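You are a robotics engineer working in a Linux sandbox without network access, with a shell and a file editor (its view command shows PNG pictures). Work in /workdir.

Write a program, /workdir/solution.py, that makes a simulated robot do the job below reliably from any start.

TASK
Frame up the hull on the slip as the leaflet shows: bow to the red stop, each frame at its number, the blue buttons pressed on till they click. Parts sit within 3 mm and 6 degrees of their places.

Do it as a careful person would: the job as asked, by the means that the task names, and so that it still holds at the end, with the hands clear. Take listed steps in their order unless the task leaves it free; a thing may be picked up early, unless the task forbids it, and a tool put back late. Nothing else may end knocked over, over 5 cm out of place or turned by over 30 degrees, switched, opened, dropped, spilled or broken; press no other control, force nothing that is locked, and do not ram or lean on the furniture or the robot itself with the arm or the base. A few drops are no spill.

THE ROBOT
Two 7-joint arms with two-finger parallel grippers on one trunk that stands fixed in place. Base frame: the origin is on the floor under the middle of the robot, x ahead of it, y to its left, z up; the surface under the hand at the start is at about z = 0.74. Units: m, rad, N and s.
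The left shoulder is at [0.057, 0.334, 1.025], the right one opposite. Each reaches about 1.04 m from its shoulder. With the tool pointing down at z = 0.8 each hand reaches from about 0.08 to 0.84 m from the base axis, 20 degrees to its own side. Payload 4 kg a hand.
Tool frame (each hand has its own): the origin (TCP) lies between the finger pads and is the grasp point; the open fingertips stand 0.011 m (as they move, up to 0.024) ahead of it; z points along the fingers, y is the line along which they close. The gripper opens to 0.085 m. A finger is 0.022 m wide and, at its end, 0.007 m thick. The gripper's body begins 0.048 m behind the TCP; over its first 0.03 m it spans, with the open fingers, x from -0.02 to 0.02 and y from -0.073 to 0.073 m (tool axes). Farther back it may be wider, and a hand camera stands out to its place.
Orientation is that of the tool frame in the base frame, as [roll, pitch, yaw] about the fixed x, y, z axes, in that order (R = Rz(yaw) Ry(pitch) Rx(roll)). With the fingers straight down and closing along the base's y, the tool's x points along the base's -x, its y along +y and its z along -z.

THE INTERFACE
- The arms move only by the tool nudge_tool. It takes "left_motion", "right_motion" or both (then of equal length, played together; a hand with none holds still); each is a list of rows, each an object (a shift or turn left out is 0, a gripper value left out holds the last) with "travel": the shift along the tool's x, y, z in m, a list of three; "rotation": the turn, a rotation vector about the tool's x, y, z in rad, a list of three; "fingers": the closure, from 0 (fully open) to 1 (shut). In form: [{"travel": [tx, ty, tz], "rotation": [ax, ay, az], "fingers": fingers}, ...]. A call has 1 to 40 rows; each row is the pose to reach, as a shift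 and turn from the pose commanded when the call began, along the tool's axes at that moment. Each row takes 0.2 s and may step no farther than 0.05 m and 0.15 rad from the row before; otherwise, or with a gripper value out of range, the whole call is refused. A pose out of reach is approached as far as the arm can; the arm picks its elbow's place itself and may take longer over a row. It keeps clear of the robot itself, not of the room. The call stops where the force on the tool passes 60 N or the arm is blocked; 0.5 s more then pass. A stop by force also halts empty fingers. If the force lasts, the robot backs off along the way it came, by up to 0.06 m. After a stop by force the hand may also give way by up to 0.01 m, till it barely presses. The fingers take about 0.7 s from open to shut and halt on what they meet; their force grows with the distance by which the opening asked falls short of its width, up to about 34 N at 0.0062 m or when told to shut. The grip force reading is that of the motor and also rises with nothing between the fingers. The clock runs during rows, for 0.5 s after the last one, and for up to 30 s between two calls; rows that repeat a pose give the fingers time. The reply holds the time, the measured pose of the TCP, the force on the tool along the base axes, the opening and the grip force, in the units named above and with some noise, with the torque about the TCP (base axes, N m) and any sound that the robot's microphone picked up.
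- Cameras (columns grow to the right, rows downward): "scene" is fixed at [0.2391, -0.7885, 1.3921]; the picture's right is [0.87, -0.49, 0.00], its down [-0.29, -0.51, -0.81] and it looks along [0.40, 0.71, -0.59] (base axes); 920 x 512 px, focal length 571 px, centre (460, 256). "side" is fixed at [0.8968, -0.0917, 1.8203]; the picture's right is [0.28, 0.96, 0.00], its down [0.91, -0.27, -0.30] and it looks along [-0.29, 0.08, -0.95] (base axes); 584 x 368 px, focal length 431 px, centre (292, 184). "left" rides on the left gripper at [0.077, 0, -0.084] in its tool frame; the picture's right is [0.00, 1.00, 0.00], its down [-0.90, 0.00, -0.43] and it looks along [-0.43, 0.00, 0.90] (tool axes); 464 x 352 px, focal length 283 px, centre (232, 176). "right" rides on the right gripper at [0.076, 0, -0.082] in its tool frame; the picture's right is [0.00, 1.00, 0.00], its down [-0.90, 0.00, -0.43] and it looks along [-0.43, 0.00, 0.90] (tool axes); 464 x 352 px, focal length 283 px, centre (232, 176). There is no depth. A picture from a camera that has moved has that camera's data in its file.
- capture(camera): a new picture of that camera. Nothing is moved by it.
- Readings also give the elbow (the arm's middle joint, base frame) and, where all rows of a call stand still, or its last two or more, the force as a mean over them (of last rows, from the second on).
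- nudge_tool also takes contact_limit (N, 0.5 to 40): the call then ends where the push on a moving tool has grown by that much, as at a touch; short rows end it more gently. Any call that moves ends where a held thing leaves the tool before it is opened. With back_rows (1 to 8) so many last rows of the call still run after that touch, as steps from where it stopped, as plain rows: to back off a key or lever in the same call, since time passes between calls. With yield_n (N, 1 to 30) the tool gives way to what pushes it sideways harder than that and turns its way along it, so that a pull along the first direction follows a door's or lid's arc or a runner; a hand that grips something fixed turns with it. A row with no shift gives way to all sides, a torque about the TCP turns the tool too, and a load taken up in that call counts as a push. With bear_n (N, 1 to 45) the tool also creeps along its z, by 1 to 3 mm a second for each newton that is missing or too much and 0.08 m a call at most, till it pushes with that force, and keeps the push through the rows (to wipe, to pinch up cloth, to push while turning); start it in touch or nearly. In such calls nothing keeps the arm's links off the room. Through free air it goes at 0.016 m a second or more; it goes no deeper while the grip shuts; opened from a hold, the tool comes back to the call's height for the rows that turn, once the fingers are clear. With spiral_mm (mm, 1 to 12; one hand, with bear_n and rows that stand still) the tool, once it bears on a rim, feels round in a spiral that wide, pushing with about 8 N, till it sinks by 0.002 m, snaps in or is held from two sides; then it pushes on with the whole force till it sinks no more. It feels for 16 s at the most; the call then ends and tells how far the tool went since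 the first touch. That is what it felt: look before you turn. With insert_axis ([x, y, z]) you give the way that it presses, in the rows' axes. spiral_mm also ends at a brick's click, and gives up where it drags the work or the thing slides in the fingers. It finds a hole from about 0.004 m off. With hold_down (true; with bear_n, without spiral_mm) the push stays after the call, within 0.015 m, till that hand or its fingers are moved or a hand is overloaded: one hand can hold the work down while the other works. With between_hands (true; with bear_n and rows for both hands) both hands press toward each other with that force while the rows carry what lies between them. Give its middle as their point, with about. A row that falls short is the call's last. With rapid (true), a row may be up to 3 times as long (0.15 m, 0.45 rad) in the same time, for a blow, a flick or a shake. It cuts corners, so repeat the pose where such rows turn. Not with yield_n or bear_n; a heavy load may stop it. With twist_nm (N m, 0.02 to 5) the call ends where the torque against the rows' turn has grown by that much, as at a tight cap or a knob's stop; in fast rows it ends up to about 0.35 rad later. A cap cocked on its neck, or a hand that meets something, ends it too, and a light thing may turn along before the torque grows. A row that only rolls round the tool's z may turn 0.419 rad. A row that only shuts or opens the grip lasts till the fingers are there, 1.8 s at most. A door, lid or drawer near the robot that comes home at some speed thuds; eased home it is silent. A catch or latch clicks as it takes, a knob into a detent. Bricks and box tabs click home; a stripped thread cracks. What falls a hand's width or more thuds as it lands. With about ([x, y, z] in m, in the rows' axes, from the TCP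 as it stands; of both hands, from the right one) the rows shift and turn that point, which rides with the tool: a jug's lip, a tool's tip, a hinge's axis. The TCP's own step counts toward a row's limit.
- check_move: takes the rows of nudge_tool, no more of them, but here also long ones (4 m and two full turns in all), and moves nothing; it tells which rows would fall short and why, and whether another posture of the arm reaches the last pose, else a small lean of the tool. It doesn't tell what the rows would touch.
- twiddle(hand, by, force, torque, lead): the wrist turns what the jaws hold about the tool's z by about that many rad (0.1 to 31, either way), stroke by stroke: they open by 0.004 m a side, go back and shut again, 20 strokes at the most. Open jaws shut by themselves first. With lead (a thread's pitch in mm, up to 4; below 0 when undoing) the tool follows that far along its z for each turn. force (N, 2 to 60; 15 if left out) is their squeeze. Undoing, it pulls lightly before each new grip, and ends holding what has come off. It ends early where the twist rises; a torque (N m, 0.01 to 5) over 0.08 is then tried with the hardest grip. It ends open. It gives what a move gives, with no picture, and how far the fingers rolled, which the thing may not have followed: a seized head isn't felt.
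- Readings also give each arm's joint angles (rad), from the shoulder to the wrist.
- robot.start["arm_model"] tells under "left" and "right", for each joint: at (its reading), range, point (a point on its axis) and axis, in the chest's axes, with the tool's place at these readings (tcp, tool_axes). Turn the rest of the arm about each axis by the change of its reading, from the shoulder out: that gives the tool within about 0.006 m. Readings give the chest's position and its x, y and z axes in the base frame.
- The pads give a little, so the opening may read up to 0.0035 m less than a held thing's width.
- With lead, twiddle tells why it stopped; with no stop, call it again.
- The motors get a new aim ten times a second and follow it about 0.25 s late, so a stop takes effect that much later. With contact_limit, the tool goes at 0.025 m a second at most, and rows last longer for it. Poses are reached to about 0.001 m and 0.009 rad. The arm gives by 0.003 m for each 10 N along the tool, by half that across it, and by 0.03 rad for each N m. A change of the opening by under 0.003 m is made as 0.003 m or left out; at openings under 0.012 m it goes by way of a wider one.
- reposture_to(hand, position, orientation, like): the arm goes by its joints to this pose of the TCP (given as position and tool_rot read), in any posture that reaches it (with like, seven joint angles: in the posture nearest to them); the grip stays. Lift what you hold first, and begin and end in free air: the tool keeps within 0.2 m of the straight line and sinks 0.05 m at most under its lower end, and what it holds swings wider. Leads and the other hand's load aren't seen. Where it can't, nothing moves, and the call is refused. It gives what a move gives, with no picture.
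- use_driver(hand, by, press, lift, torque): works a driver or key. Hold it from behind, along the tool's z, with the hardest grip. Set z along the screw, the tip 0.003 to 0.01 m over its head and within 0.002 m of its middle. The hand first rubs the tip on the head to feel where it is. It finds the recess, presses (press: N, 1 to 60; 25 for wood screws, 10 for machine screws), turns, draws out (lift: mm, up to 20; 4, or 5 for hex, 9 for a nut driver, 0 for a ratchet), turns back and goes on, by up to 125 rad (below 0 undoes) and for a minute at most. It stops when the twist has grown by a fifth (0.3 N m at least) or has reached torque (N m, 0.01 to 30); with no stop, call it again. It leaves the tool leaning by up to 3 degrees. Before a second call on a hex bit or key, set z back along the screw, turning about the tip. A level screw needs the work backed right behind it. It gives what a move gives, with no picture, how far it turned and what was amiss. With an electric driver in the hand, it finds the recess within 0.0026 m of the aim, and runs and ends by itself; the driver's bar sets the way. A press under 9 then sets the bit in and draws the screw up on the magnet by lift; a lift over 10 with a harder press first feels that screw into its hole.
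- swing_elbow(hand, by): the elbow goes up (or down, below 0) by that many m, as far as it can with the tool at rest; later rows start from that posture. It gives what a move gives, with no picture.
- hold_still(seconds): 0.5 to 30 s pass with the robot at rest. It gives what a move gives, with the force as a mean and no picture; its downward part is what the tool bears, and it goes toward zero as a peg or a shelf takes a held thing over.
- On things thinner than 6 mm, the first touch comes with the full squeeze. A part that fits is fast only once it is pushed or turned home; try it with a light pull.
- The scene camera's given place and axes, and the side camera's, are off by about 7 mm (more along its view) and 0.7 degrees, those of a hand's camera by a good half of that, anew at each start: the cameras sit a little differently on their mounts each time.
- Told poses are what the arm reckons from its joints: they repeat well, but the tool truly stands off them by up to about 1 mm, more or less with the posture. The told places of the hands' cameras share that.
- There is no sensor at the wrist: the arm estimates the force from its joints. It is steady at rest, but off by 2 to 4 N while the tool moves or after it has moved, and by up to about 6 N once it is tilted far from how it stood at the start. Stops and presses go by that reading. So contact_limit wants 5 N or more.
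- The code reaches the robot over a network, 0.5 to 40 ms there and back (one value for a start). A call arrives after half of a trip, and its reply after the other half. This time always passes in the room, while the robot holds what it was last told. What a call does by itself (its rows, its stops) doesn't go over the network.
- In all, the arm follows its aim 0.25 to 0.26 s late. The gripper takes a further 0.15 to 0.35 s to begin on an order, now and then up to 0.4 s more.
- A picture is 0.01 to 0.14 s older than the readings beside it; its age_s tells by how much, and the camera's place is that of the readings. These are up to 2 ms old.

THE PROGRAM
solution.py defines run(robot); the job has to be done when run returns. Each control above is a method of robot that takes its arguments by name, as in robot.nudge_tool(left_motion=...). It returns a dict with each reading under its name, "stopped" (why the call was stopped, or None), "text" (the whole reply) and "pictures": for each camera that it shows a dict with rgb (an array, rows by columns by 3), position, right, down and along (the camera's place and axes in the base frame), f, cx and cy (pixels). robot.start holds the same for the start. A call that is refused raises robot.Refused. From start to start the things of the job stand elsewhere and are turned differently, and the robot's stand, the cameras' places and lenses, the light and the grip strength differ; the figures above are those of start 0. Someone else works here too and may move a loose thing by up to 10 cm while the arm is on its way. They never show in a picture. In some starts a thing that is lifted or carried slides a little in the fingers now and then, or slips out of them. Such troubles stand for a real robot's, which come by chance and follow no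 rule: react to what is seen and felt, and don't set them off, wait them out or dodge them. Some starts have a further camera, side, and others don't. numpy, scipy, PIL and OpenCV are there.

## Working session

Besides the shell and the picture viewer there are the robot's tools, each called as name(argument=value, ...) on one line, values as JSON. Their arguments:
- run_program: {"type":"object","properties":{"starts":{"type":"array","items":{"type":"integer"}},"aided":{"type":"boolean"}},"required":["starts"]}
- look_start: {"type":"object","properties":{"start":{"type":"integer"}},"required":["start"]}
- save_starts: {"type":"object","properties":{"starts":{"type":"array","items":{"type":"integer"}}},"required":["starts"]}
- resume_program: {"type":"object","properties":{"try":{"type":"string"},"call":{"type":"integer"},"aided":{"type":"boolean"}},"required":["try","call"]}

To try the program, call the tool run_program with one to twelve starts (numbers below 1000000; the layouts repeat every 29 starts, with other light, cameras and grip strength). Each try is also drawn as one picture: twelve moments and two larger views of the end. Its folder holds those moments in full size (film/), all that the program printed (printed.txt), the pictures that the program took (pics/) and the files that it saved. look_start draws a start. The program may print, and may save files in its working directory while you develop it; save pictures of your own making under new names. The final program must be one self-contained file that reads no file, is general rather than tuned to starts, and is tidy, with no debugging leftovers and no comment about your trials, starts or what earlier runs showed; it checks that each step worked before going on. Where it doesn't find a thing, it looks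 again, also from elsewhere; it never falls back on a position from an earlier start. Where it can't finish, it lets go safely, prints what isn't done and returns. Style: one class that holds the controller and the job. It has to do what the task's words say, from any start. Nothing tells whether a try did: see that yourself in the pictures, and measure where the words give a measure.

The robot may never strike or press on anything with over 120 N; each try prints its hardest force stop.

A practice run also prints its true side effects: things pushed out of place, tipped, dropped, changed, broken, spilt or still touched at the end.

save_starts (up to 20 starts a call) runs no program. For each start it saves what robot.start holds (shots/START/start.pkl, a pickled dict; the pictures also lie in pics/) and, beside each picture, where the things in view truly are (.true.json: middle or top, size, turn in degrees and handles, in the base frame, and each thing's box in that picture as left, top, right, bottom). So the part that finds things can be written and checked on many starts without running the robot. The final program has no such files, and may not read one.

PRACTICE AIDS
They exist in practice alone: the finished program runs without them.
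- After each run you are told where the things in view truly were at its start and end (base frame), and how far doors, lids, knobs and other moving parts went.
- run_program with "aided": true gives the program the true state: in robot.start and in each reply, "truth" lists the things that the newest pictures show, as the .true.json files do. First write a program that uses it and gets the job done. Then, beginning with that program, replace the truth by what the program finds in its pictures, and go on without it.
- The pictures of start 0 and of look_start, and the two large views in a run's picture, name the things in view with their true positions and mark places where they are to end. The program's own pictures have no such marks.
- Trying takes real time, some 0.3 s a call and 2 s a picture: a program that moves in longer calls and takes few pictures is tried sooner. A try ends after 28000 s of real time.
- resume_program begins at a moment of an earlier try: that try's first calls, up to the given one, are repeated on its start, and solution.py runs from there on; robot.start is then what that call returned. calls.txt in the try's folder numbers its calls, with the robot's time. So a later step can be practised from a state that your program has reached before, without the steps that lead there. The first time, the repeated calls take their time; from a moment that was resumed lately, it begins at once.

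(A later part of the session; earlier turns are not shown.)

```bash
cd /workdir && cat src/e_kin.py src/f_plan.py
```

```text
# ---------------------------------------------------------------- the arms' reach

HAND_LENGTH = 0.31


def arm_model(start, hand):
    model = start["arm_model"][hand]
    chest = pose_from_axes(start["chest position"], *np.array(start["chest axes"], float))
    tool = pose_from_axes(model["tcp"], *np.array(model["tool_axes"], float))
    return Record(at=np.array(model["at"]), range=np.array(model["range"]), tool=chest @ tool,
                  points=apply(chest, model["point"]), axes=unit(np.array(model["axis"]) @ chest[:3, :3].T))


def forward(arm, joints):
    """The tool's pose at these joint angles, its Jacobian, and a point on each joint's axis."""
    T, points, axes = np.eye(4), np.zeros((7, 3)), np.zeros((7, 3))
    for k in range(7):
        points[k], axes[k] = apply(T, arm.points[k]), T[:3, :3] @ arm.axes[k]
        T = T @ turned(arm.axes[k] * (joints[k] - arm.at[k]), arm.points[k])
    T = T @ arm.tool
    return T, np.vstack([np.cross(axes, T[:3, 3] - points).T, axes.T]), points


def posture(arm, target):
    """Joint angles for a tool pose, with the elbow up and room left in every joint. None if there are none."""
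    wrist = apply(target, -HAND_LENGTH * Z) - arm.points[1]
    if not 0.29 < np.linalg.norm(wrist) < 0.716:
        return None
    joints = np.array([-heading(wrist), 0.5, 0, 1.5, 0, 1.1, 0])
    joints[6] = (joints[0] * -1 - heading(target[:, 0]) + np.pi) % (2 * np.pi) - np.pi
    for _ in range(25):
        T, jacobian, _ = forward(arm, joints)
        error = np.r_[target[:3, 3] - T[:3, 3], 0.3 * turn_of(target @ inverse(T)), -0.1 * joints[2]]
        if np.abs(error).max() < 0.002:
            if joints[5] < 0:
                joints[4:] = joints[4] + np.pi, -joints[5], joints[6] + np.pi
            joints = (joints + np.pi) % (2 * np.pi) - np.pi
            room = np.ptp(arm.range, axis=1) / 2 - np.abs(joints - arm.range.mean(1))
            return joints if room.min() > 0.13 and joints[5] > 0.2 else None
        system = np.vstack([jacobian * np.c_[[1, 1, 1, 0.3, 0.3, 0.3]], 0.1 * np.eye(7)[2]])
        step = system.T @ np.linalg.solve(system @ system.T + 1e-4 * np.eye(7), error)
        joints += step * min(1, 0.6 / np.abs(step).max())
    return None


def arm_line(arm, joints):
    """Points along the middle of the arm, from the shoulder to the gripper's body."""
    tool, _, points = forward(arm, joints)
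    corners = [points[1], points[3], points[5], apply(tool, -0.16 * Z)]
    return np.vstack([np.linspace(a, b, 10) for a, b in zip(corners, corners[1:])])


def apart(line, other):
    return np.linalg.norm(line[:, None] - other, axis=2).min()


def between(start, end, shift=0.04, turn=0.12):
    """Poses on the straight way from start (left out) to end, no farther apart than these steps."""
    step = offset(start, end)
    count = int(np.ceil(max(np.linalg.norm(step[:3]) / shift, np.linalg.norm(step[3:]) / turn, 1e-6)))
    return [start @ pose(step[:3] * k / count, step[3:] * k / count) for k in range(1, count + 1)]


def swing(start, end):
    """Postures on the way from one (left out) to another, with the joints turning evenly."""
    return np.linspace(start, end, int(np.abs((end - start) * (3, 3, 2, 2, 1, 1, 1)).max() / 0.15) + 2)[1:]

# ---------------------------------------------------------------- the parts and the ways to hold them

def pinch(spot, closing, toward, tilt, width, opening, cost=0.0, beyond=6):
    """A grasp in a part's axes: the pads come in that way, leaning about the closing line, till they reach the spot."""
    along = pose(turn=tilt * DEG * closing)[:3, :3] @ toward
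    across = np.cross(closing, along)
    deepest = (PAD * MM @ [across @ toward, along @ toward]).max()
    tip = np.array(spot) * MM + beyond * MM * (along - (along @ toward) * toward) - deepest * toward
    return Record(T=pose_from_axes(tip - fingertip(width * MM) * along, across, closing, along),
                  width=width * MM, opening=opening * MM, cost=cost)


def from_above(spots, closing, width, opening):
    return [pinch(spot, side * closing, -Z, tilt, width, opening, abs(spot[0]) / 50 + (spot[2] - spots[0][2]) / 5)
            for spot in spots for side in (1, -1) for tilt in range(-36, 37, 12)]


def by_edges(places, height, faces=(1,)):
    """Grasps for a plate that lies flat."""
    return [pinch((x, -face * (PLY / 2 + 0.3), height / 2), side * Z, -face * Y, tilt, height, height + 9, abs(x) / 100)
            for x in places for side in (1, -1) for face in faces for tilt in (0, -15, 15)]


def button_grasps():
    """By its side, deep or shallow and at a slant from either end; and by its two ends."""
    width, middle = 2 * BUTTON_RADIUS, BUTTON_HEIGHT / 2
    slants = [(0, 3.5), (0, -1.5), (12, 3.5), (24, 4), (24, -1.5), (36, 4.5), (48, 5), (60, 5)]
    by_side = [pinch((0, 0, middle - end * depth), Y, -end * Z, side * tilt, width, 29, (depth < 0) * 0.7, 3)
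               for end in (1, -1) for tilt, depth in slants for side in (1, -1)[:1 + (tilt > 0)]]
    by_ends = [pinch((0, 0.6, middle), side * Z, -Y, tilt, BUTTON_HEIGHT, 25, 0, 4) for side in (1, -1) for tilt in (0, -22, 22)]
    return by_side + by_ends


def make_part(name, kind, shape, seat, depth, grasps):
    """Seat is its pose in the hull, depth how far it travels down into it. T is its pose in its holder's axes."""
    return Record(name=name, kind=kind, shape=shape, seat=seat, depth=depth * MM, grasps=grasps,
                  T=None, holder=None, grasp=None, taken_from=None, seated=False, tried=[])


def kit():
    """The parts in the leaflet's order."""
    def at(x, y, z, yaw=0):
        return pose(np.array([x, y, z]) * MM, yaw * DEG * Z)

    grasps = from_above([(x, 0, 32) for x in (0, -45, 45, -90, 90)], Y, PLY, 22) + by_edges((-57, 57), KEEL_TOP, (1, -1))
    parts = [make_part("keel", "keel", KEEL, at(0.1, 0, 0), 10, grasps)]
    for k, x in enumerate(STATIONS):
        grasps = from_above([(18, 0, 30)], Y, PLY, 20) + by_edges((-15, 15), FRAME_HEIGHT)
        parts.append(make_part(f"frame {k + 1}", "frame", FRAMES[k], at(x, 0, KEEL_TOP - FRAME_HEIGHT, 90), FRAME_HEIGHT, grasps))
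    for name, y in (("port stringer", NOTCH), ("starboard stringer", -NOTCH)):
        grasps = from_above([(x, 0, z) for x in (0, 38, 76) for z in (4, 8.5)], Y, PLY, 18) + by_edges((0, 40, 80), STRINGER_HEIGHT)
        parts.append(make_part(name, "stringer", STRINGER, at(-19, y, KEEL_TOP - STRINGER_HEIGHT), STRINGER_HEIGHT, grasps))
    for name, shape, x, hatch in (("aft deck", AFT_DECK, -81, 40), ("fore deck", FORE_DECK, 84, 26)):
        grasps = from_above([(0, 0, 7)], Y, 28, 44) + from_above([(0, 0, 7)], X, hatch, hatch + 16)
        parts.append(make_part(name, name, shape, at(x, 0, KEEL_TOP), 13, grasps))
    for name, x in (("aft button", PEGS[0]), ("fore button", PEGS[-1])):
        parts.append(make_part(name, "button", BUTTON, at(x, 0, KEEL_TOP + PLY), 9, button_grasps()))
    return parts


def resting(shape, turn, level):
    """The pose of a shape that is turned so and rests on that level, with its middle over the origin."""
    T = pose(turn=turn) @ pose(-shape.middle)
    return raised(T, level - lowest([(shape, T)]))


def strain(joints):
    """How awkward a posture is: the arm stretched, or the wrist near the end of its turn."""
    return 3 * max(0, 0.9 - joints[3]) + 2 * max(0, abs(joints[6]) - 2.3) + 2 * max(0, abs(joints[5]) - 1.7)


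def vantage(target, azimuth, slant, distance):
    """The pose of a camera that looks at the target from that side, so far off the vertical, over its fingers."""
    along = -pose(turn=azimuth * DEG * Z)[:3, :3] @ [np.sin(slant * DEG), 0, np.cos(slant * DEG)]
    down = unit(Z - along[2] * along)
    return pose_from_axes(target - distance * along, np.cross(down, along), down, along)


def upright_tool(at, azimuth):
    """The tool pointing down, with its camera on that side."""
    return pose(at, azimuth * DEG * Z) @ pose(turn=np.pi * X)
```

```bash
cd /workdir && sed -n 1,440p src/g_robot.py
```

```text
# ---------------------------------------------------------------- the robot and its job

OPEN = 0.085
CLEARANCE = 0.135
HOVER = 0.02
RELEASE = 7 * MM
SEEN = 0.38
SURE = 0.5
TRIES = 9
TRACE = False  # DEV


def other(hand):
    return "right" if hand == "left" else "left"


def side_of(hand):
    return 1 if hand == "left" else -1


def distinct(things):
    return list({id(thing): thing for thing in things}.values())


def matching(holds, others):
    """The pairs of holds that have the same hand in the same grasp."""
    return [(a, b) for a in holds for b in others if a.hand == b.hand and a.grasp is b.grasp]


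class Shipwright:
    """Moves the arms, keeps track of the parts and builds the hull.

    A step that goes wrong raises RuntimeError; the job then clears the hands, looks again and goes on.
    """

    def __init__(self, robot):
        self.robot = robot
        self.reading = robot.start
        self.arms = {hand: arm_model(robot.start, hand) for hand in HANDS}
        self.mounts = {hand: Record(T=inverse(self.tool(hand)) @ make_view(robot.start["pictures"][hand]).told)
                       for hand in HANDS}
        self.parts = kit()
        self.keel = self.parts[0]
        self.slip = Record(name="slip", shape=SLIP, T=None, holder=None)
        self.mat = Record(name="mat", shape=MAT, T=pose((0.5, 0, 0.74 + MAT_THICKNESS * MM)), holder=None)
        self.bare = np.zeros(GRID.shape[:2], np.uint8)
        self.doubtful = []
        self.clicks = 0

    # ------------------------------------------------------------ what is where

    def tool(self, hand):
        turn = Rotation.from_euler("xyz", self.reading[hand + "_tool_rot"])
        return pose(self.reading[hand + "_position"], turn.as_rotvec())

    def gap(self, hand):
        return float(np.clip(self.reading[hand + "_finger_gap"], 0, OPEN))

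    def joints(self, hand):
        return np.array(self.reading[hand + "_joint angles"])

    @property
    def level(self):
        return self.mat.T[2, 3]

    def things(self):
        return [thing for thing in (self.mat, self.slip, *self.parts) if thing.T is not None]

    def hull(self):
        return [self.slip, *(part for part in self.parts if part.holder in ("slip", "keel"))]

    def held(self, hand):
        return [part for part in self.parts if part.holder == hand]

    def carriers(self, holder):
        """The things under a part, from the table up."""
        return {"slip": [self.slip], "keel": [self.slip, self.keel]}.get(holder, [])

    def holder_pose(self, holder):
        return self.tool(holder) if holder in HANDS else chain_pose(self.carriers(holder))

    def where(self, thing):
        return self.holder_pose(thing.holder) @ thing.T

    def middle(self, thing):
        return apply(self.where(thing), thing.shape.middle)

    def give(self, part, holder):
        part.T, part.holder = inverse(self.holder_pose(holder)) @ self.where(part), holder

    def lose(self, part, why):
        part.T = part.holder = None
        raise RuntimeError(why)

    def goal(self, part):
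        """Where the part is to go: the keel into the groove, all else onto the keel as it stands."""
        return self.slip.T @ part.seat if part is self.keel else self.where(self.keel) @ part.seat

    def obstacles(self, but=None):
        """The things at rest on the mat and the table, and the space behind the mat where the leaflet leans."""
        things = [thing for thing in self.things()[1:] if thing is not but and thing.holder not in HANDS]
        return [(thing.shape, self.where(thing)) for thing in things] + [(BACKDROP, self.mat.T @ pose(MAT_HALF[0] * MM * X))]

    def on_mat(self, points, margin):
        return (np.abs(apply(inverse(self.mat.T), points)[:, :2]) < MAT_HALF * MM + margin).all(1)

    def carried(self, hand, tool):
        return hand_bodies(tool, self.gap(hand)) + [(part.shape, tool @ part.T) for part in self.held(hand)]

    def aloft(self, tool, bodies):
        """The tool's pose raised till these bodies clear all on the table."""
        return raised(tool, max(0, self.level + CLEARANCE - lowest(bodies)))

    # ------------------------------------------------------------ moving

    def call(self, control, **arguments):
        """Runs a control, counts the clicks, notices a part that has left the fingers, and tells whether it was stopped."""
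        self.reading = getattr(self.robot, control)(**arguments)
        note(control, self.reading["stopped"], self.reading.get("heard", ""))  # DEV
        self.clicks += "snap" in str(self.reading.get("heard"))
        for hand in HANDS:
            for part in self.held(hand):
                if self.gap(hand) < part.grasp.width - 3 * MM:
                    self.lose(part, "it slipped out of the fingers")
        return bool(self.reading["stopped"])

    def follow(self, hand, waypoints, guard=None):
        """Moves through these poses. With a guard (N) it ends at a touch."""
        steps = [offset(self.tool(hand), waypoint) for waypoint in (*waypoints, waypoints[-1])]
        rows = [{"travel": list(step[:3]), "rotation": list(step[3:])} for step in steps]
        return self.call("nudge_tool", **{hand + "_motion": rows}, **({"contact_limit": guard} if guard else {}))

    def move(self, hand, target, guard=None, step=0.04):
        start = self.tool(hand)
        return self.follow(hand, between(start, target, max(step, np.linalg.norm((target - start)[:3, 3]) / 38)), guard)

    def settle(self, hand, target):
        """Moves as near to the target as the arm's steps allow."""
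        for _ in range(3):
            shift, turn = (target - self.tool(hand))[:3, 3], offset(self.tool(hand), target)[3:]
            if np.linalg.norm(shift[:2]) < 0.55 * MM and abs(shift[2]) < 1.5 * MM and np.abs(turn).max() < 0.006:
                return
            if self.move(hand, target):
                raise RuntimeError("the arm was stopped")

    def fingers(self, hand, gap):
        if abs(gap - self.gap(hand)) > 1 * MM:
            self.call("nudge_tool", **{hand + "_motion": [{"fingers": float(1 - gap / OPEN)}] * 2})

    def rise(self, hand):
        tool = self.tool(hand)
        above = self.aloft(tool, self.carried(hand, tool))
        if above[2, 3] > tool[2, 3] + 5 * MM and self.move(hand, above, step=0.025):
            raise RuntimeError("the arm was stopped on its way up")

    def is_free(self, hand, joints):
        """Whether the arm, its hand and its load are clear of everything in this posture."""
        bodies, second = self.carried(hand, forward(self.arms[hand], joints)[0]), other(hand)
        return (lowest(bodies) > self.level + 0.05
                and apart(arm_line(self.arms[hand], joints), arm_line(self.arms[second], self.joints(second))) > 0.125
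                and not clash(bodies, self.obstacles() + self.carried(second, self.tool(second)), 12 * MM))

    def route(self, hand, target):
        """Poses with postures that lead to the target by free swings of the joints, or None."""
        detours = [[]]
        for back_by, up in ((0.08, 0.03), (0.0, 0.08), (0.16, 0.08), (-0.08, 0.08)):
            ends = [pose([-back_by, 0, up]) @ end for end in (self.tool(hand), target)]
            detours += [ends[:1], ends[1:], ends]
        for detour in detours:
            stops = [(tool, posture(self.arms[hand], tool)) for tool in (*detour, target)]
            corners = [self.joints(hand), *(joints for _, joints in stops)]
            if all(joints is not None for joints in corners):
                if all(self.is_free(hand, joints) for a, b in zip(corners, corners[1:]) for joints in swing(a, b)):
                    return stops
        return None

    def travel(self, hand, target):
        """Takes the hand up and over to a pose in free air."""
        self.rise(hand)
        stops = self.route(hand, target)
        if stops is None:
            raise RuntimeError(f"the {hand} arm has no free way")
        for tool, joints in stops:
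            self.swing_to(hand, tool, joints)

    def swing_to(self, hand, tool, joints, splits=3):
        """Swings the joints to this posture; a swing that is refused is made in halves."""
        angles = Rotation.from_matrix(tool[:3, :3]).as_euler("xyz")
        try:
            if self.call("reposture_to", hand=hand, position=list(tool[:3, 3]), orientation=list(angles), like=list(joints)):
                raise RuntimeError(f"the {hand} arm was stopped on its way")
        except self.robot.Refused:
            if not splits:
                raise
            note("split", splits)  # DEV
            halfway = (self.joints(hand) + joints) / 2
            self.swing_to(hand, forward(self.arms[hand], halfway)[0], halfway, splits - 1)
            self.swing_to(hand, tool, joints, splits - 1)

    def can_travel(self, hand, tool):
        joints = posture(self.arms[hand], tool)
        return joints is not None and self.is_free(hand, joints) and self.route(hand, tool) is not None

    def park(self, hand):
        spot = upright_tool([0.36, side_of(hand) * 0.56, self.level + 0.27], 0)
        if np.linalg.norm(self.tool(hand)[:3, 3] - spot[:3, 3]) > 0.02:
            self.travel(hand, spot)

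    def within_reach(self, hand, tool):
        """The tool's pose, shifted along the table as little as the arm needs."""
        outward = unit((tool[:3, 3] - self.arms[hand].points[1]) * (1, 1, 0))
        for shift in sorted(np.arange(-0.3, 0.2, 0.02), key=abs):
            if posture(self.arms[hand], pose(shift * outward) @ tool) is not None:
                return pose(shift * outward) @ tool
        return tool

    # ------------------------------------------------------------ seeing

    def look(self, hand):
        view = make_view(self.robot.capture(camera=hand)["pictures"][hand])
        view.hand, view.tool, view.other_tool = hand, Record(T=self.tool(hand)), self.tool(other(hand))
        view.chain = [back(self.mounts[hand]), back(view.tool)]
        view.gripper = gripper_shape(round(self.gap(hand), 4))
        view.covers = [(view.gripper, view.chain[:1])]
        view.covers += [(shape, view.chain + [T]) for shape, T in hand_bodies(view.other_tool, self.gap(other(hand)))]
        view.hidden = hand_mask(view, view.covers[:1])
        return view

    def look_from(self, hand, tools, gap=OPEN):
        """Pictures from those of the poses that the arm can get to, as they are asked for."""
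        self.park(other(hand))
        for tool in tools:
            self.rise(hand)
            if self.can_travel(hand, tool):
                self.travel(hand, tool)
                self.fingers(hand, gap)
                self.call("hold_still", seconds=0.5)
                yield self.look(hand)

    def chain(self, view, thing):
        if thing.holder == view.hand:
            return [view.chain[0], thing]
        return view.chain + ([view.other_tool] if thing.holder in HANDS else self.carriers(thing.holder)) + [thing]

    def sightings(self, views, things):
        def covers(view, thing):
            return view.covers + [(cover.shape, self.chain(view, cover)) for cover in self.things() if cover is not thing]

        return [sighting(view, thing.shape, self.chain(view, thing), covers(view, thing)) for view in views for thing in things]

    def fit(self, views, thing, shift, yaw, reach, lift=1.0, tilt=0.7):
        """Fits the pose of a thing at rest to the views, and tells how well they bear it out.
        It may be off by that shift and lift (mm), yaw and tilt (degrees), and by that reach in pixels."""
        seen = self.sightings(views, self.hull() if thing is self.slip else [thing])
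        up = np.abs(self.where(thing)[2, :3])
        loosen(thing, shift + up * (lift - shift), tilt + up * (yaw - tilt))
        search(seen, [thing], reach)
        weakest = refine(seen, [thing])
        self.seen = seen  # DEV
        thing.weakest, thing.share = weakest, support(seen)  # DEV
        lone = len(views) > 3 and sum(support([one]) > 0.25 for one in seen) < 2
        return support(seen) - max(0, 0.2 - weakest) - 0.15 * lone

    # ------------------------------------------------------------ finding things

    def overview(self, round_):
        """Pictures of the whole mat; each round looks from other places."""
        spots = [[(0.10, 0.10, 0), (0.0, 0.13, -90), (-0.02, 0.52, 90)], [(-0.14, 0.03, -70), (0.05, 0.35, 0)],
                 [(0.10, 0.2, 60), (0.14, 0.42, 45)], [(-0.14, 0.25, 90), (-0.08, 0.3, -60)]][round_]
        views = []
        for hand in HANDS:
            side, camera = side_of(hand), pose(-self.mounts[hand].T[0, 3] * X)
            tools = [upright_tool(self.mat.T[:3, 3] + (x, side * y, 0.27), side * azimuth) @ camera for x, y, azimuth in spots]
            views += self.look_from(hand, [self.within_reach(hand, tool) for tool in tools])
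        return views

    def region(self, margin):
        """The near right and the far left corner of the mat with a margin."""
        return self.mat.T[:2, 3] + np.outer((-1, 1), MAT_HALF * MM + margin)

    def find_slip(self, views):
        """Finds the slip, with what stands on it. Each view offers places, and all views judge the likeliest."""
        def judge(T, judges):
            fits = []
            for view in judges:
                self.slip.T = T
                share = self.fit([view], self.slip, 5, 1.5, 10, 3, 0.3)
                seen = self.sightings([view], self.hull())
                fits.append((share, sum(len(visible_edges(one)) for one in seen), self.slip.T))
            share = sum(share * count for share, count, _ in fits) / max(sum(count for _, count, _ in fits), 400)
            return share, max(fits, key=lambda one: one[0] * one[1])[2]

        before, level, offers = self.slip.T, self.level + BOARD * MM, []
        stops = np.vstack([blobs(view, view.stuff[..., RED], level + STOP[2], 0.024) for view in views])
        for view in views:
            claim(view, [])
            for T, turn in itertools.product(propose([view], [unexplained(view)], SLIP, pose(level * Z), *self.region(0.05), 2), (0, np.pi)):
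                T = T @ pose(turn=turn * Z)
                off = apply(inverse(T), stops) - STOP
                off = off[(np.abs(off) < (0.15, 0.015, 0.01)).all(1)]
                offers.append(judge(T @ pose(np.median(off, axis=0) * X) if len(off) else T, [view]))
        found = [judge(T, views) for _, T in sorted(offers, key=lambda one: -one[0])[:4]]
        note("slip", np.round([f[0] for f in offers], 2), np.round([f[0] for f in found], 2))  # DEV
        share, self.slip.T = max([(SEEN, before), *found], key=lambda one: one[0])
        return share > SEEN

    def calibrate(self, views):
        """Finds how each camera sits on its hand, from the finger pads and from the slip seen from three sides."""
        def pads(view):
            return sighting(view, view.gripper, view.chain[:1], keep=view.gripper.plain)

        close = []
        for hand in HANDS:
            for azimuth, gap in ((0, OPEN), (-65, 0.03), (65, 0.02)):
                tool = upright_tool(self.slip.T[:3, 3] + (-0.01, side_of(hand) * 0.06, CLEARANCE + 0.005), azimuth)
                close += self.look_from(hand, [self.within_reach(hand, tool)], gap)
            own = [pads(view) for view in views + close if view.hand == hand]
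            search(own, [loosen(self.mounts[hand], 5, 0.5)], 24)
            refine(own, [self.mounts[hand]])
        if self.fit(close, self.slip, 4, 1, 14, 3, 0.1) < SURE and not self.find_slip(close):
            raise RuntimeError("the slip was lost from sight")
        self.slip.T = pose(self.slip.T[:3, 3], heading(self.slip.T[:, 0]) * Z)
        self.mat.T[2, 3] = self.slip.T[2, 3] - BOARD * MM
        views = views + close
        seen = self.sightings(views, [self.slip]) + [pads(view) for view in views]
        unknowns = [loosen(self.slip, 3, (0.002, 0.002, 1)), *self.mounts.values(), *(loosen(view.tool, 0.4, 0.12) for view in views)]
        refine(seen, unknowns, (3, 2, 1.5, 1, 0.7, 0.6))
        show("calibration", seen)  # DEV
        note("calibration", f"{support(seen):.2f}", self.slip.T[:3, 3], *(offset(m.expected, m.T) * 1e3 for m in self.mounts.values()))  # DEV
        self.mat.T[2, 3] = self.slip.T[2, 3] - BOARD * MM
        share = self.fit(views, self.mat, 5, 0.5, 10, 0.005, 0.001)
        note("mat", f"{share:.2f}", self.mat.T[:3, 3], turn_of(self.mat.T) / DEG)  # DEV
        for view in views:
            view.hidden = hand_mask(view, view.covers[:1])
        return views

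    def rests(self, part, stray):
        """How a part may rest: its turn, the level under it, and how unsure its height and tilt are."""
        if "deck" in part.kind:
            return [(0 * X, self.level + height, 5, 6) for height in (0.008, 0, 0.02)[:3 if stray else 1]]
        levels = [self.level, self.level - MAT_THICKNESS * MM][:2 if stray else 1]
        flat = [90 * DEG * X, -90 * DEG * X][:2 if part is self.keel else 1] if stray else []
        return [(0 * X, level, 1, 0.7) for level in levels] + [(turn, level, 3, 2) for turn in flat for level in levels]

    def find_kind(self, views, group, stray):
        """Finds as many as it can of these parts of one kind; frames are told apart by their outlines."""
        for view in views:
            claim(view, self.sightings([view], self.things()))
        edges, found = [unexplained(view) for view in views], []
        region = self.region(0.12 if stray or "deck" in group[0].kind else -0.002)
        count = 12 if group[0].kind == "stringer" else 3 + len(group) // (1 + stray)
        for part in {id(part.shape): part for part in group}.values():
            for turn, level, lift, tilt in self.rests(part, stray):
                for T in propose(views, edges, part.shape, resting(part.shape, turn, level), *region, count):
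                    trial = Record(shape=part.shape, T=T, holder=None)
                    found.append((self.fit(views, trial, 4, 2.5, 10, lift, tilt) - self.doubt(trial), trial))
                    note("    ?", part.name, f"{trial.share:.2f} {trial.weakest:.2f}", self.middle(trial), np.round(turn_of(trial.T) / DEG, 1)) if trial.share > 0.3 and TRACE else 0  # DEV
        for share, trial in sorted(found, key=lambda one: -one[0]):
            waiting = [part for part in group if part.T is None and part.shape is trial.shape]
            if (share > SEEN if stray else share > SURE and not self.doubt(trial)) and waiting and not self.is_taken(trial):
                waiting[0].T = trial.T
                note("  found", waiting[0].name, f"{share:.2f}", self.middle(trial), np.round(turn_of(trial.T) / DEG, 1))  # DEV

    def find_buttons(self, views, group):
        """Finds the blue spots that several views agree on. How a button lies is seen later, from close by."""
        spots = np.vstack([blue_spots(view, self.level + 4 * MM) for view in views])
        spots = spots[self.on_mat(spots, 0.15)]
        near = np.linalg.norm(spots[:, None] - spots, axis=2) < 0.011
        on_slip = np.array([reaches_into(SLIP, apply(inverse(self.slip.T), spot[None]), 0.015) for spot in spots])
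        trials = [Record(shape=BUTTON, T=pose(spots[row].mean(0) - BUTTON.middle), holder=None) for row in near]
        for votes, trial in sorted(zip(near.sum(1) * (1 - 0.8 * on_slip), trials), key=lambda one: 30 * self.doubt(one[1]) - one[0]):
            waiting = [part for part in group if part.T is None]
            if waiting and not self.is_taken(trial):
                waiting[0].T = trial.T
                note("  found", waiting[0].name, votes, self.middle(trial))  # DEV

    def doubt(self, thing):
        """What speaks against a find: it is sunk in the mat or hangs beside it, or the same was sought there in vain."""
        middle, height = self.middle(thing), lowest([(thing.shape, thing.T)]) - self.level
        unlikely = height < -3.5 * MM if self.on_mat(middle[None], 0)[0] else height > -5.5 * MM
        in_vain = sum(shape is thing.shape and np.linalg.norm(place - middle) < 0.03 for shape, place in self.doubtful)
        return 0.06 * (in_vain + unlikely)

    def is_taken(self, trial):
        """Whether a known part is there."""
        for part in self.parts:
            if part.T is not None:
                pieces = np.array_split(apply(inverse(self.where(part)) @ trial.T, trial.shape.wire), 12)
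                shared = np.mean([reaches_into(part.shape, piece, 0.5 * MM) for piece in pieces])
                if shared > 0.3 or np.linalg.norm(self.middle(part) - self.middle(trial)) < 0.013:
                    return True
        return False

    def find_parts(self, views):
        self.bare |= green_map(views, self.level)
        for stray in (False, True):
            for kind in ("keel", "aft deck", "fore deck", "frame", "stringer"):
                group = [part for part in self.parts if part.kind == kind and part.T is None]
                if group:
                    self.find_kind(views, group, stray)
        self.find_buttons(views, self.parts[-2:])

    def first_survey(self):
        views = [make_view(picture) for picture in self.robot.start["pictures"].values()]
        for view in views:
            view.chain = [inverse(view.told)]
        self.find_mat(views)
        for round_ in range(4):
            views = self.overview(round_)
            self.find_mat(views)
            if self.find_slip(views):
                self.find_parts(self.calibrate(views))
                return
        raise RuntimeError("the slip was not found")

    def find_mat(self, views):
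        middle = middle_of_mat(views, self.level)
        if middle is not None:
            self.mat.T = pose(middle)

    def survey(self, wanted):
        """Looks over the table afresh, from ever more places till the wanted part is found."""
        views = []
        for round_ in range(4):
            views += self.overview(round_)
            for view in views:
                claim(view, [])
            if self.fit(views, self.slip, 2, 0.5, 5, 0.05, 0.002) < SEEN:
                self.find_slip(views[-4:])
            for part in self.parts:
                if part.holder is None:
                    part.T = None
            self.find_parts(views)
            if self.choose(wanted):
                return
        raise RuntimeError("it was not found")

    def choose(self, part):
        """Whether the part's place is known; if not, that of a later part of the same shape will do."""
```

```bash
cd /workdir && sed -n 441,913p src/g_robot.py
```

```text
        for twin in self.parts:
            if part.T is None and twin.shape is part.shape and twin.T is not None and twin.holder is None:
                part.T, twin.T = twin.T, None
        return part.T is not None

    def confirm(self, part, share):
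        if share < 0.8 * SEEN:
            self.doubtful.append((part.shape, self.middle(part)))
            self.lose(part, "it is not where it was")

    def examine(self, button):
        """Looks at a button from close by: whether it stands or lies, and which end has the hole."""
        middle = self.middle(button)
        hand = "left" if middle[1] > 0 else "right"
        tools = [vantage(middle, azimuth, 45, 0.22) @ inverse(self.mounts[hand].T) for azimuth in (0, 70, -70, 125, -125, 35, -35)]
        views = list(itertools.islice(self.look_from(hand, tools), 3))
        spots = np.vstack([middle, *(blue_spots(view, middle[2]) for view in views)])[1:]
        spots = spots[np.linalg.norm(spots - middle, axis=1) < 0.018]
        middle, found = np.median(spots, axis=0) if len(spots) else middle, []
        for turn in [np.eye(4), *(pose(turn=yaw * DEG * Z) @ pose(turn=90 * DEG * X) for yaw in range(0, 180, 45))]:
            button.T, button.holder = pose(middle) @ turn @ pose(-BUTTON.middle), None
            self.fit(views, button, 4, 15, 14, 5, 0.2)
            found.append((self.fit(views, button, 1.5, 5, 6, 1.5, 0.2), button.T))
        share, button.T = max(found, key=lambda one: one[0])
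        self.fit(views, button, 0.01, 0.01, 3, 0.01, 0.01); show("examine", self.seen)  # DEV
        note("examine", np.round([f[0] for f in found], 2), self.middle(button), button.T[:3, 2])  # DEV
        self.confirm(button, share)
        ends = [(*darkness_of_end(view, button.T, height), height) for view in views for height in (0, BUTTON_HEIGHT * MM)]
        _, darkness, height = max(ends)
        note("ends", np.round([end for end in ends if end[0] > 0.2], 2).tolist())  # DEV
        if (darkness > 0.3) != (height == 0):
            button.T = button.T @ turned(np.pi * X, BUTTON.middle)

    def identify(self, part, views):
        """Makes sure by its outline that this is the frame that it was taken for."""
        place, part.T, part.holder = self.where(part), None, None
        rivals = [frame for frame in self.parts if frame.kind == "frame" and frame.holder is None]
        shares = [self.fit(views, Record(shape=frame.shape, T=place, holder=None), 2, 0.5, 5, 0.3, 0.1) for frame in rivals]
        best = rivals[np.argmax(np.add(shares, [0.03 * (frame is part) for frame in rivals]))]
        note("identify", *(f"{frame.name[-1]}:{share:.2f}" for frame, share in zip(rivals, shares)))  # DEV
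        part.T, best.T = best.T, place
        if best is not part:
            raise RuntimeError(f"that was {best.name}")

    # ------------------------------------------------------------ planning

    def holds(self, part, at, grasps=None, hands=HANDS, slant=0.4):
        """The ways in which an arm can hold the part at that pose and rise from there, with how awkward each is.
        The line along which the fingers close may rise by that slant."""
        found = []
        for twin, grasp in itertools.product(part.shape.twins, part.grasps if grasps is None else grasps):
            tool = at @ twin @ grasp.T
            if tool[2, 2] > -0.45 or abs(tool[2, 1]) > slant:
                continue
            above = self.aloft(tool, hand_bodies(tool, 0) + [(part.shape, at)])
            for hand in hands:
                low = posture(self.arms[hand], tool)
                high = None if low is None else posture(self.arms[hand], above)
                if high is not None:
                    cost = max(strain(low), strain(high)) + 2 * np.arccos(min(-tool[2, 2], 1)) + 3 * abs(tool[2, 1])
                    found.append(Record(hand=hand, grasp=grasp, twin=twin, at=at, tool=tool, joints=low, cost=cost, room={}))
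        return found

    def has_room(self, part, hold, gap):
        """Whether the hand, opened so far, can come down to the part."""
        if gap not in hold.room:
            points = np.vstack([apply(T, shape.wire) for shape, T in hand_bodies(hold.tool, gap)])
            floor = self.level - MAT_THICKNESS * MM * ~self.on_mat(points, 2 * MM)
            hands = (hand_bodies(raised(hold.tool, up), gap) for up in (0, 0.02, 0.05))
            hold.room[gap] = (points[:, 2] > floor - 0.8 * MM).all() and not any(clash(hand, self.obstacles(part), 1.5 * MM) for hand in hands)
        return hold.room[gap]

    def risk(self, part, take):
        """What speaks against taking the part so: a try that failed, and stands or the like under the fingers."""
        points = apply(take.tool, gripper_shape(take.grasp.opening).wire)
        points = points[(points[:, 2] < self.level + 0.014) & self.on_mat(points, -5 * MM)]
        clutter = np.count_nonzero(at_grid(self.bare, points) == 0) / 15
        again = sum(np.abs(take.tool - tool).max() < 0.02 for tool in part.tried)
        return take.grasp.cost + min(clutter, 3) + 3 * again

    def takes(self, part):
        found = self.holds(part, self.where(part))
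        for take in found:
            take.cost += self.risk(part, take)
        return found

    def pairs(self, part, takes, puts):
        """The pairs of holds by which one hand can take the part and put it, the easiest first."""
        def cost(pair):
            return pair[0].cost + 1.2 * pair[1].cost + 0.15 * np.abs(pair[0].joints - pair[1].joints).max()

        for take, put in sorted(matching(takes, puts), key=cost):
            if self.has_room(part, take, take.grasp.opening) and self.has_room(part, put, put.grasp.width + RELEASE):
                yield take, put

    def plan_handover(self, part, takes, puts):
        """How one hand can take a flat plate and offer it to the other one in a grasp that seats it:
        the take, and the two hands' holds on the part as it is offered."""
        takes = [take for take in takes if self.has_room(part, take, take.grasp.opening)]
        puts = [put for put in puts if self.has_room(part, put, put.grasp.width + RELEASE)]
        ways = []
        for x, yaw, lean in itertools.product((0.45, 0.58), range(-60, 61, 30), (-45, 45)):
            at = pose([x, 0, self.level + 0.22], yaw * DEG * Z) @ pose(turn=lean * DEG * X) @ pose(-part.shape.middle)
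            offers, accepts = (self.holds(part, at, distinct(hold.grasp for hold in holds), slant=0.75) for holds in (takes, puts))
            for (take, offer), (put, accept) in itertools.product(matching(takes, offers), matching(puts, accepts)):
                if offer.hand != accept.hand and side_of(offer.hand) * (offer.tool - accept.tool)[1, 2] < -0.7:
                    ways.append((sum(hold.cost for hold in (take, offer, accept, put)) + put.grasp.cost, take, offer, accept))
        for _, take, offer, accept in sorted(ways, key=lambda way: way[0]):
            line = [accept.tool @ pose(-distance * Z) for distance in (0, 0.03, 0.09)]
            giver = hand_bodies(offer.tool, offer.grasp.opening)
            if not any(clash(hand_bodies(tool, accept.grasp.opening), giver, 4 * MM) for tool in line):
                if all(posture(self.arms[accept.hand], tool) is not None for tool in line):
                    return take, offer, accept
        return None

    def free_places(self, part, turn):
        """Poses in which the part, turned so, rests on bare mat with room around it; near ones first."""
        clear = cv2.erode(self.bare, np.ones((11, 11), np.uint8))
        spots = GRID[::10, ::10][clear[::10, ::10] > 0]
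        spots = spots[self.on_mat(spots, -0.04)]
        near = (self.middle(part) + self.mat.T[:3, 3]) / 2
        for spot in sorted(spots, key=lambda spot: np.linalg.norm(spot - near)):
            for yaw in range(0, 360, 30):
                at = pose(spot, yaw * DEG * Z) @ resting(part.shape, turn, self.level)
                if at_grid(clear, apply(at, part.shape.wire)).all() and not clash([(part.shape, at)], self.obstacles(part), 0.03):
                    yield at

    def plan_set_down(self, part, takes, puts):
        """How to take the part and set it down so that it can be seated from there, or else be turned on."""
        takes, found, spare = [take for take in takes if self.has_room(part, take, take.grasp.opening)], [], None
        for turn in (0 * X, 90 * DEG * X) if part.kind == "button" else (0 * X,):
            for at in itertools.islice(self.free_places(part, turn), 120 if takes else 0):
                first = next(self.pairs(part, takes, self.holds(part, at, distinct(take.grasp for take in takes))), None)
                second = first and next(self.pairs(part, self.holds(part, at), puts), None)
                spare = first or spare
                if second:
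                    found.append((sum(hold.cost for hold in (*first, *second)), first))
                if len(found) == 6:
                    break
            if found:
                return min(found, key=lambda one: one[0])[1]
        return spare

    def watching_poses(self, hand, part):
        """Tool poses from which the free hand's camera sees the held part well, the best first."""
        at, worker = self.where(part), hand_bodies(self.tool(other(hand)), self.gap(other(hand)))
        target, points = self.middle(part) - part.depth / 3 * Z, apply(at, part.shape.points[::5])
        rated = []
        for azimuth, slant, distance in itertools.product(range(0, 360, 20), (55, 42), (0.27, 0.34)):
            camera = vantage(target, azimuth, slant, distance)
            facing = abs(at[:3, 1] @ camera[:3, 2]) if part.kind in ("keel", "frame", "stringer") else 0.7
            tool = camera @ inverse(self.mounts[hand].T)
            joints = posture(self.arms[hand], tool)
            if joints is not None and facing > 0.3:
                hidden = np.any([blocked(shape, T, points, camera[:3, 3]) for shape, T in worker + self.obstacles()[:-1]], axis=0)
                own_side = side_of(hand) * np.sin(azimuth * DEG)
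                rated.append((3 * hidden.mean() - min(facing, 0.7) + 3 * distance + 0.3 * (strain(joints) - own_side), tool))
        return [tool for _, tool in sorted(rated, key=lambda one: one[0])]

    def watch(self, hand, part):
        """Brings the free hand to where it sees the held part and stays clear of the other hand's way up and down."""
        worker = self.tool(other(hand))
        ways = [body for height in (-0.08, -0.04, 0, 0.04) for body in self.carried(other(hand), raised(worker, height))]
        for tool in self.watching_poses(hand, part):
            if not clash(hand_bodies(tool, OPEN), ways, 0.03) and self.can_travel(hand, tool):
                self.travel(hand, tool)
                self.fingers(hand, OPEN)
                return True
        note("NO WATCH")  # DEV
        return False

    # ------------------------------------------------------------ taking, handing over and setting down

    def find_again(self, part, views):
        """Fits a part that is about to be taken to close views of it."""
        before = self.where(part)  # DEV
        unsure = (3, 3) if "deck" in part.kind else (1.5, 0.2 if part.kind == "button" else 0.7)
        share = self.fit(views, part, 4, 10 if part.kind == "button" else 2, 12, *unsure)
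        show("close " + part.name, self.seen)  # DEV
        note("close look", part.name, f"{share:.2f} ({part.share:.2f} {part.weakest:.2f})", np.round(offset(before, self.where(part)) * 1e3, 1))  # DEV
        self.confirm(part, share)

    def grip(self, hand, part, grasp):
        """Shuts the fingers on the part, which the pads then centre and square."""
        self.fingers(hand, 0)
        note("pinched", self.gap(hand), self.reading[hand + "_contact_force"], np.round(offset(self.where(part) @ grasp.T, self.tool(hand)) * 1e3, 1))  # DEV
        if not -3 * MM < self.gap(hand) - grasp.width < 1.5 * MM:
            self.fingers(hand, grasp.opening)
            return False
        self.give(part, hand)
        centred = inverse(grasp.T)
        shift, turn = (part.T - centred)[:3, 3], turn_of(part.T @ grasp.T)
        part.T, part.grasp = pose(shift * (1, 0, 1)) @ turned(turn * Y, centred[:3, 3]) @ centred, grasp
        return True

    def take(self, part, take):
        hand, grasp = take.hand, take.grasp
        note("=====", part.name, hand, f"cost {take.cost:.1f}", self.reading["clock"])  # DEV
        part.T = part.T @ take.twin
        part.tried.append(take.tool)
        above = self.aloft(take.tool, hand_bodies(take.tool, 0))
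        views = list(self.look_from(hand, [above @ pose(0.09 * Y), above @ pose(-0.09 * Y), above]))
        if np.linalg.norm((self.tool(hand) - above)[:3, 3]) > 0.01:
            raise RuntimeError(f"the {hand} arm cannot get over it")
        self.find_again(part, views)
        if part.kind == "frame":
            self.identify(part, views)
        self.fingers(hand, grasp.opening)
        top = apply(self.where(part), part.shape.corners)[:, 2].max()
        clear = top + 8 * MM - lowest(hand_bodies(self.where(part) @ grasp.T, grasp.opening))
        if self.move(hand, raised(self.where(part) @ grasp.T, clear), guard=8):
            self.lose(part, "something is in the way over it")
        self.find_again(part, [*views[-2:], self.look(hand)])
        tool = self.where(part) @ grasp.T
        self.settle(hand, raised(tool, clear))
        if self.move(hand, tool, guard=7, step=4 * MM) and self.tool(hand)[2, 3] > tool[2, 3] + 2.5 * MM:
            raise RuntimeError("the fingers met something beside it")
        part.taken_from = self.where(part)
        if not self.grip(hand, part, grasp):
            self.confirm(part, 0)
        self.move(hand, raised(self.tool(hand), 0.02), step=5 * MM)

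    def hand_over(self, part, offer, accept):
        giver, taker, grasp = offer.hand, accept.hand, accept.grasp
        self.travel(giver, offer.tool)
        part.T = part.T @ inverse(offer.twin) @ accept.twin
        self.fingers(taker, grasp.opening)
        self.travel(taker, self.where(part) @ grasp.T @ pose(-0.09 * Z))
        try:
            self.move(taker, self.where(part) @ grasp.T @ pose(-0.035 * Z))
            views = [self.look(taker), self.look(giver)]
            seen = self.sightings(views, [part])
            for k, view in enumerate(views):
                search(seen[k:k + 1], [loosen(part, (2, 1.5, 1), 1)], 10)
                refine(seen[k:k + 1], [part])
            refine(seen, [part])
            show("hand over", seen)  # DEV
            note("hand over", *(f"{support([one]):.2f}" for one in seen))  # DEV
            self.settle(taker, self.where(part) @ grasp.T @ pose(-0.035 * Z))
            own = part.grasp
            if self.move(taker, self.where(part) @ grasp.T, guard=6, step=4 * MM) or not self.grip(taker, part, grasp):
                raise RuntimeError("the other hand did not get it")
            self.fingers(giver, own.opening)
        finally:
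            empty = taker if part.holder != taker else giver
            self.move(empty, self.tool(empty) @ pose(-0.09 * Z), step=0.015)
        self.park(giver)

    def set_down(self, part, at):
        hand, tool = part.holder, at @ inverse(part.T)
        self.park(other(hand))
        self.travel(hand, self.aloft(tool, self.carried(hand, tool)))
        self.move(hand, raised(tool, 0.012), guard=6)
        self.move(hand, raised(tool, -1.5 * MM), guard=5, step=2 * MM)
        self.give(part, None)
        self.fingers(hand, part.grasp.opening)
        self.rise(hand)

    def put_away(self, part):
        """Sets a held part down on bare mat, upright if the grasp allows, or else where it was taken from."""
        grasp = Record(**{**vars(part.grasp), "T": inverse(part.T)})
        for turn in (0 * X, 90 * DEG * X, -90 * DEG * X):
            for at in itertools.islice(self.free_places(part, turn), 120):
                for put in sorted(self.holds(part, at, [grasp], [part.holder]), key=lambda put: put.cost):
                    if self.has_room(part, put, grasp.opening):
                        return self.set_down(part, at @ put.twin)
        return self.set_down(part, part.taken_from)

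    # ------------------------------------------------------------ seating

    def measure_hull(self, views, hull):
        """Fits the slip, and the hull's lean in it, to these sightings. Returns the unknowns of that fit."""
        for lost in (False, True):
            unknowns = [loosen(self.slip, (1.5, 1.5, 0.7), (0.002, 0.002, 0.3)), *(loosen(view.tool, 0.8, 0.2) for view in views[1:])]
            if self.keel.seated:
                unknowns.append(loosen(self.keel, (0.05, 0.01, 0.005), (1.5, 0.002, 0.005)))
            search(hull, unknowns, 8)
            refine(hull, unknowns)
            if support(hull) > 0.8 * SEEN:
                return unknowns
            if lost or self.fit(views, self.slip, 10, 3, 25, 0.5, 0.01) < SEEN and not self.find_slip(views):
                raise RuntimeError("the slip is not where it was")

    def observe(self, part, hand, watching):
        """Measures the hull and the part, in the hand or just let go, with the hand's camera and the watching one."""
        views = [self.look(hand)] + ([self.look(other(hand))] if watching else [])
        before = self.slip.T, part.T  # DEV
        hull = self.sightings(views, [thing for thing in self.hull() if thing is not part])
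        unknowns = self.measure_hull(views, hull)
        seen, believed = self.sightings(views, [part]), part.T
        closing = np.abs(part.T[1, :3]) * (part.holder == hand)
        for scale, reach in ((1, 14), (3, 30)):
            part.T = believed
            search(seen, [loosen(part, scale * (3 - 2.8 * closing), scale * (0.5 + 3 * closing))], reach)
            refine(hull + seen, [part, *unknowns])
            share = max(support([one]) for one in seen)
            if share > SEEN:
                break
        show("observe " + part.name, hull + seen)  # DEV
        note("observe", part.name, f"hull {support(hull):.2f} part", *(f"{support([one]):.2f}" for one in seen), "slip", np.round(offset(before[0], self.slip.T)[[0, 1, 2, 5]] * 1e3, 1), "part", np.round(offset(before[1], part.T) * 1e3, 1), "keel", np.round(offset(self.keel.seat, self.keel.T)[[0, 1, 3]] * 1e3, 1) if part is not self.keel else "")  # DEV
        return share

    def misfit(self, part):
        """How far the part's middle is from its seat, and by what angle it is turned from it."""
        at, seat = self.where(part), self.goal(part)
        shift = np.linalg.norm(apply(at, part.shape.middle) - apply(seat, part.shape.middle))
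        if part.kind == "button":
            return shift, np.arccos(np.clip(at[:3, 2] @ seat[:3, 2], -1, 1))
        turns = [offset(seat @ twin, at)[3:] for twin in part.shape.twins]
        return shift, min(np.linalg.norm(turn * (0.4 if part.kind == "stringer" else 1, 1, 1)) for turn in turns)

    def lean(self):
        return abs(offset(self.keel.seat, self.keel.T)[3])

    def stand_up(self, hand):
        """Rights the hull, which can lean in its groove, by the part that the hand still holds."""
        lean, leaning = self.lean(), self.where(self.keel)
        self.keel.T = pose(self.keel.T[:3, 3], heading(self.keel.T[:, 0]) * Z)
        if lean > 0.7 * DEG:
            self.move(hand, self.where(self.keel) @ inverse(leaning) @ self.tool(hand), guard=10, step=1 * MM)

    def press(self, hand, clicks):
        """Presses ever harder, by the spring of the arm, till there is a click."""
        for depth in (5, 9, 13, 17):
            if self.clicks == clicks:
                levels = [*range(1, depth + 1), depth, depth, depth / 2, 0]
                self.follow(hand, [raised(self.tool(hand), -level * MM) for level in levels])
                note("pressed", depth, self.clicks)  # DEV
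        return self.clicks > clicks

    def insert(self, part, twin, watching):
        """Lowers the held part into its seat by sight and by feel. Where it meets something, it lifts and looks again."""
        hand, clicks = part.holder, self.clicks
        for shift in ((0, 0), (0, 0), (0.9, 0), (-0.9, 0), (0, 0.9), (0, -0.9)):
            self.observe(part, hand, watching)
            tool = pose(self.slip.T[:3, :2] @ shift * MM) @ self.goal(part) @ twin @ inverse(part.T)
            self.settle(hand, raised(tool, part.depth + HOVER))
            self.settle(hand, raised(tool, part.depth + 4 * MM))
            note("aimed", np.round((self.tool(hand) - tool)[:3, 3] * 1e3, 1), np.round(offset(tool, self.tool(hand))[3:] * 1e3, 1))  # DEV
            self.move(hand, raised(tool, -1.5 * MM), guard=8, step=2 * MM)
            short = self.tool(hand)[2, 3] - tool[2, 3]
            note("lowered", np.round((self.tool(hand) - tool)[:3, 3] * 1e3, 1), self.reading[hand + "_contact_force"])  # DEV
            if short < 4.5 * MM and self.press(hand, clicks) if part.kind == "button" else short < 2 * MM:
                return
            self.observe(part, hand, watching)  # DEV
            self.move(hand, raised(self.tool(hand), part.depth + HOVER - short), step=5 * MM)
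        raise RuntimeError("it does not go in")

    def seat(self, part):
        """Carries the held part to its place, seats it, lets go and looks whether it sits."""
        hand, grasp = part.holder, Record(**{**vars(part.grasp), "T": inverse(part.T)})
        puts = sorted(self.holds(part, self.goal(part), [grasp], [hand]), key=lambda put: put.cost + 0.15 * np.abs(put.joints - self.joints(hand)).max())
        put = next((put for put in puts if self.has_room(part, put, grasp.width + RELEASE / 2)), None)
        if put is None:
            return self.put_away(part)
        self.travel(hand, self.aloft(put.tool, self.carried(hand, put.tool)))
        if self.move(hand, raised(put.tool, part.depth + HOVER), guard=8):
            raise RuntimeError("something is in the way over the hull")
        watching = self.watch(other(hand), part)
        self.insert(part, put.twin, watching)
        if part.kind == "button":
            self.observe(part, hand, watching)
        self.give(part, "slip" if part is self.keel else "keel")
        self.stand_up(hand)
        self.fingers(hand, grasp.width + RELEASE)
        self.move(hand, raised(self.tool(hand), 0.06), step=0.015)
        self.fingers(hand, 0.06)
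        share = self.observe(part, hand, watching)
        shift, turn = self.misfit(part)
        note("seated", part.name, f"{share:.2f} {shift / MM:.1f} mm {turn / DEG:.1f} deg")  # DEV
        part.seated = part.kind == "button" or share > SEEN and shift < 2.6 * MM and turn < 5 * DEG
        if part.seated:
            play = offset(part.seat, part.T @ inverse(put.twin))
            part.T = part.seat @ pose(np.clip(play[:3], -0.6 * MM, 0.6 * MM) * (1, 1, 0), play[5] * Z * (part.kind == "frame"))
        self.park(other(hand))

    # ------------------------------------------------------------ the job

    def fetch(self, part):
        """Takes the part in a grasp that can seat it; if there is none, moves it to where there is one."""
        if not self.choose(part):
            self.survey(part)
        if part.kind == "button":
            self.examine(part)
        takes, puts = self.takes(part), self.holds(part, self.goal(part))
        direct = next(self.pairs(part, takes, puts), None)
        if direct:
            return self.take(part, direct[0])
        handover = self.plan_handover(part, takes, puts)
        if handover:
            self.take(part, handover[0])
            return self.hand_over(part, *handover[1:])
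        detour = self.plan_set_down(part, takes, puts)
        if detour is None:
            self.confirm(part, 0)
        self.take(part, detour[0])
        self.set_down(part, detour[1].at @ detour[1].twin)

    def clear_hands(self):
        for step in (self.rise, self.park):
            for hand in sorted(HANDS, key=lambda hand: len(self.held(hand))):
                self.attempt(step, hand)

    def attempt(self, step, *arguments):
        """Runs a step and tells whether it got to its end."""
        try:
            step(*arguments)
        except (RuntimeError, self.robot.Refused, np.linalg.LinAlgError) as trouble:
            print(" ".join([step.__name__, *(getattr(one, "name", one) for one in arguments)]) + f": {trouble}")
            return False
        return True

    def fit_in(self, part):
        if part.holder not in HANDS:
            self.fetch(part)
        if part.holder in HANDS:
            self.seat(part)

    def straighten(self, part):
        """Takes hold of a seated part to right the hull by it."""
        holds = sorted(self.holds(part, self.where(part)), key=lambda hold: hold.cost)
        hold = next((hold for hold in holds if self.has_room(part, hold, hold.grasp.opening)), None)
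        if hold is None:
            raise RuntimeError("no hand can get at it")
        self.park(other(hold.hand))
        self.travel(hold.hand, self.aloft(hold.tool, hand_bodies(hold.tool, 0)))
        self.fingers(hold.hand, hold.grasp.opening)
        self.settle(hold.hand, raised(hold.tool, 0.025))
        if not self.move(hold.hand, hold.tool, guard=7, step=4 * MM):
            self.fingers(hold.hand, 0)
            self.stand_up(hold.hand)
            self.fingers(hold.hand, hold.grasp.opening)
        self.rise(hold.hand)

    def inspect(self):
        """Looks the finished hull over from several sides and rights it if it leans."""
        for _ in range(3):
            views = []
            for hand in HANDS:
                spot = self.middle(self.keel) + 0.05 * side_of(hand) * Y
                cameras = [vantage(spot, side_of(hand) * azimuth, 52, 0.3) for azimuth in (60, 0, 120, 90, 30)]
                views += itertools.islice(self.look_from(hand, [camera @ inverse(self.mounts[hand].T) for camera in cameras]), 2)
            seen = self.sightings(views, self.hull())
            self.measure_hull(views, seen)
            note("inspect", f"lean {self.lean() / DEG:.1f}", *(f"{thing.name}:{support([one for one in seen if one.chain[-1] is thing]):.2f}" for thing in self.hull()))  # DEV
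            show("inspect", seen)  # DEV
            if self.lean() < 1.2 * DEG:
                return
            self.straighten(next(part for part in self.parts if part.kind == "aft deck"))
        raise RuntimeError("the hull still leans")

    def persist(self, step, *arguments, until=lambda: True):
        """Repeats a step till it has worked, with the hands cleared after each trouble."""
        for _ in range(TRIES):
            if not self.attempt(step, *arguments):
                self.clear_hands()
            elif until():
                return True
        return False

    def build(self):
        done = (self.persist(self.first_survey)
                and all(self.persist(self.fit_in, part, until=lambda: part.seated) for part in self.parts)
                and self.attempt(self.inspect))
        for part in self.held("left") + self.held("right"):
            self.attempt(self.put_away, part)
        self.clear_hands()
        missing = [part.name for part in self.parts if not part.seated] or ["the last check"]
        print("The hull is framed up." if done else "Not done: " + ", ".join(missing))


def run(robot):
    Shipwright(robot).build()
```

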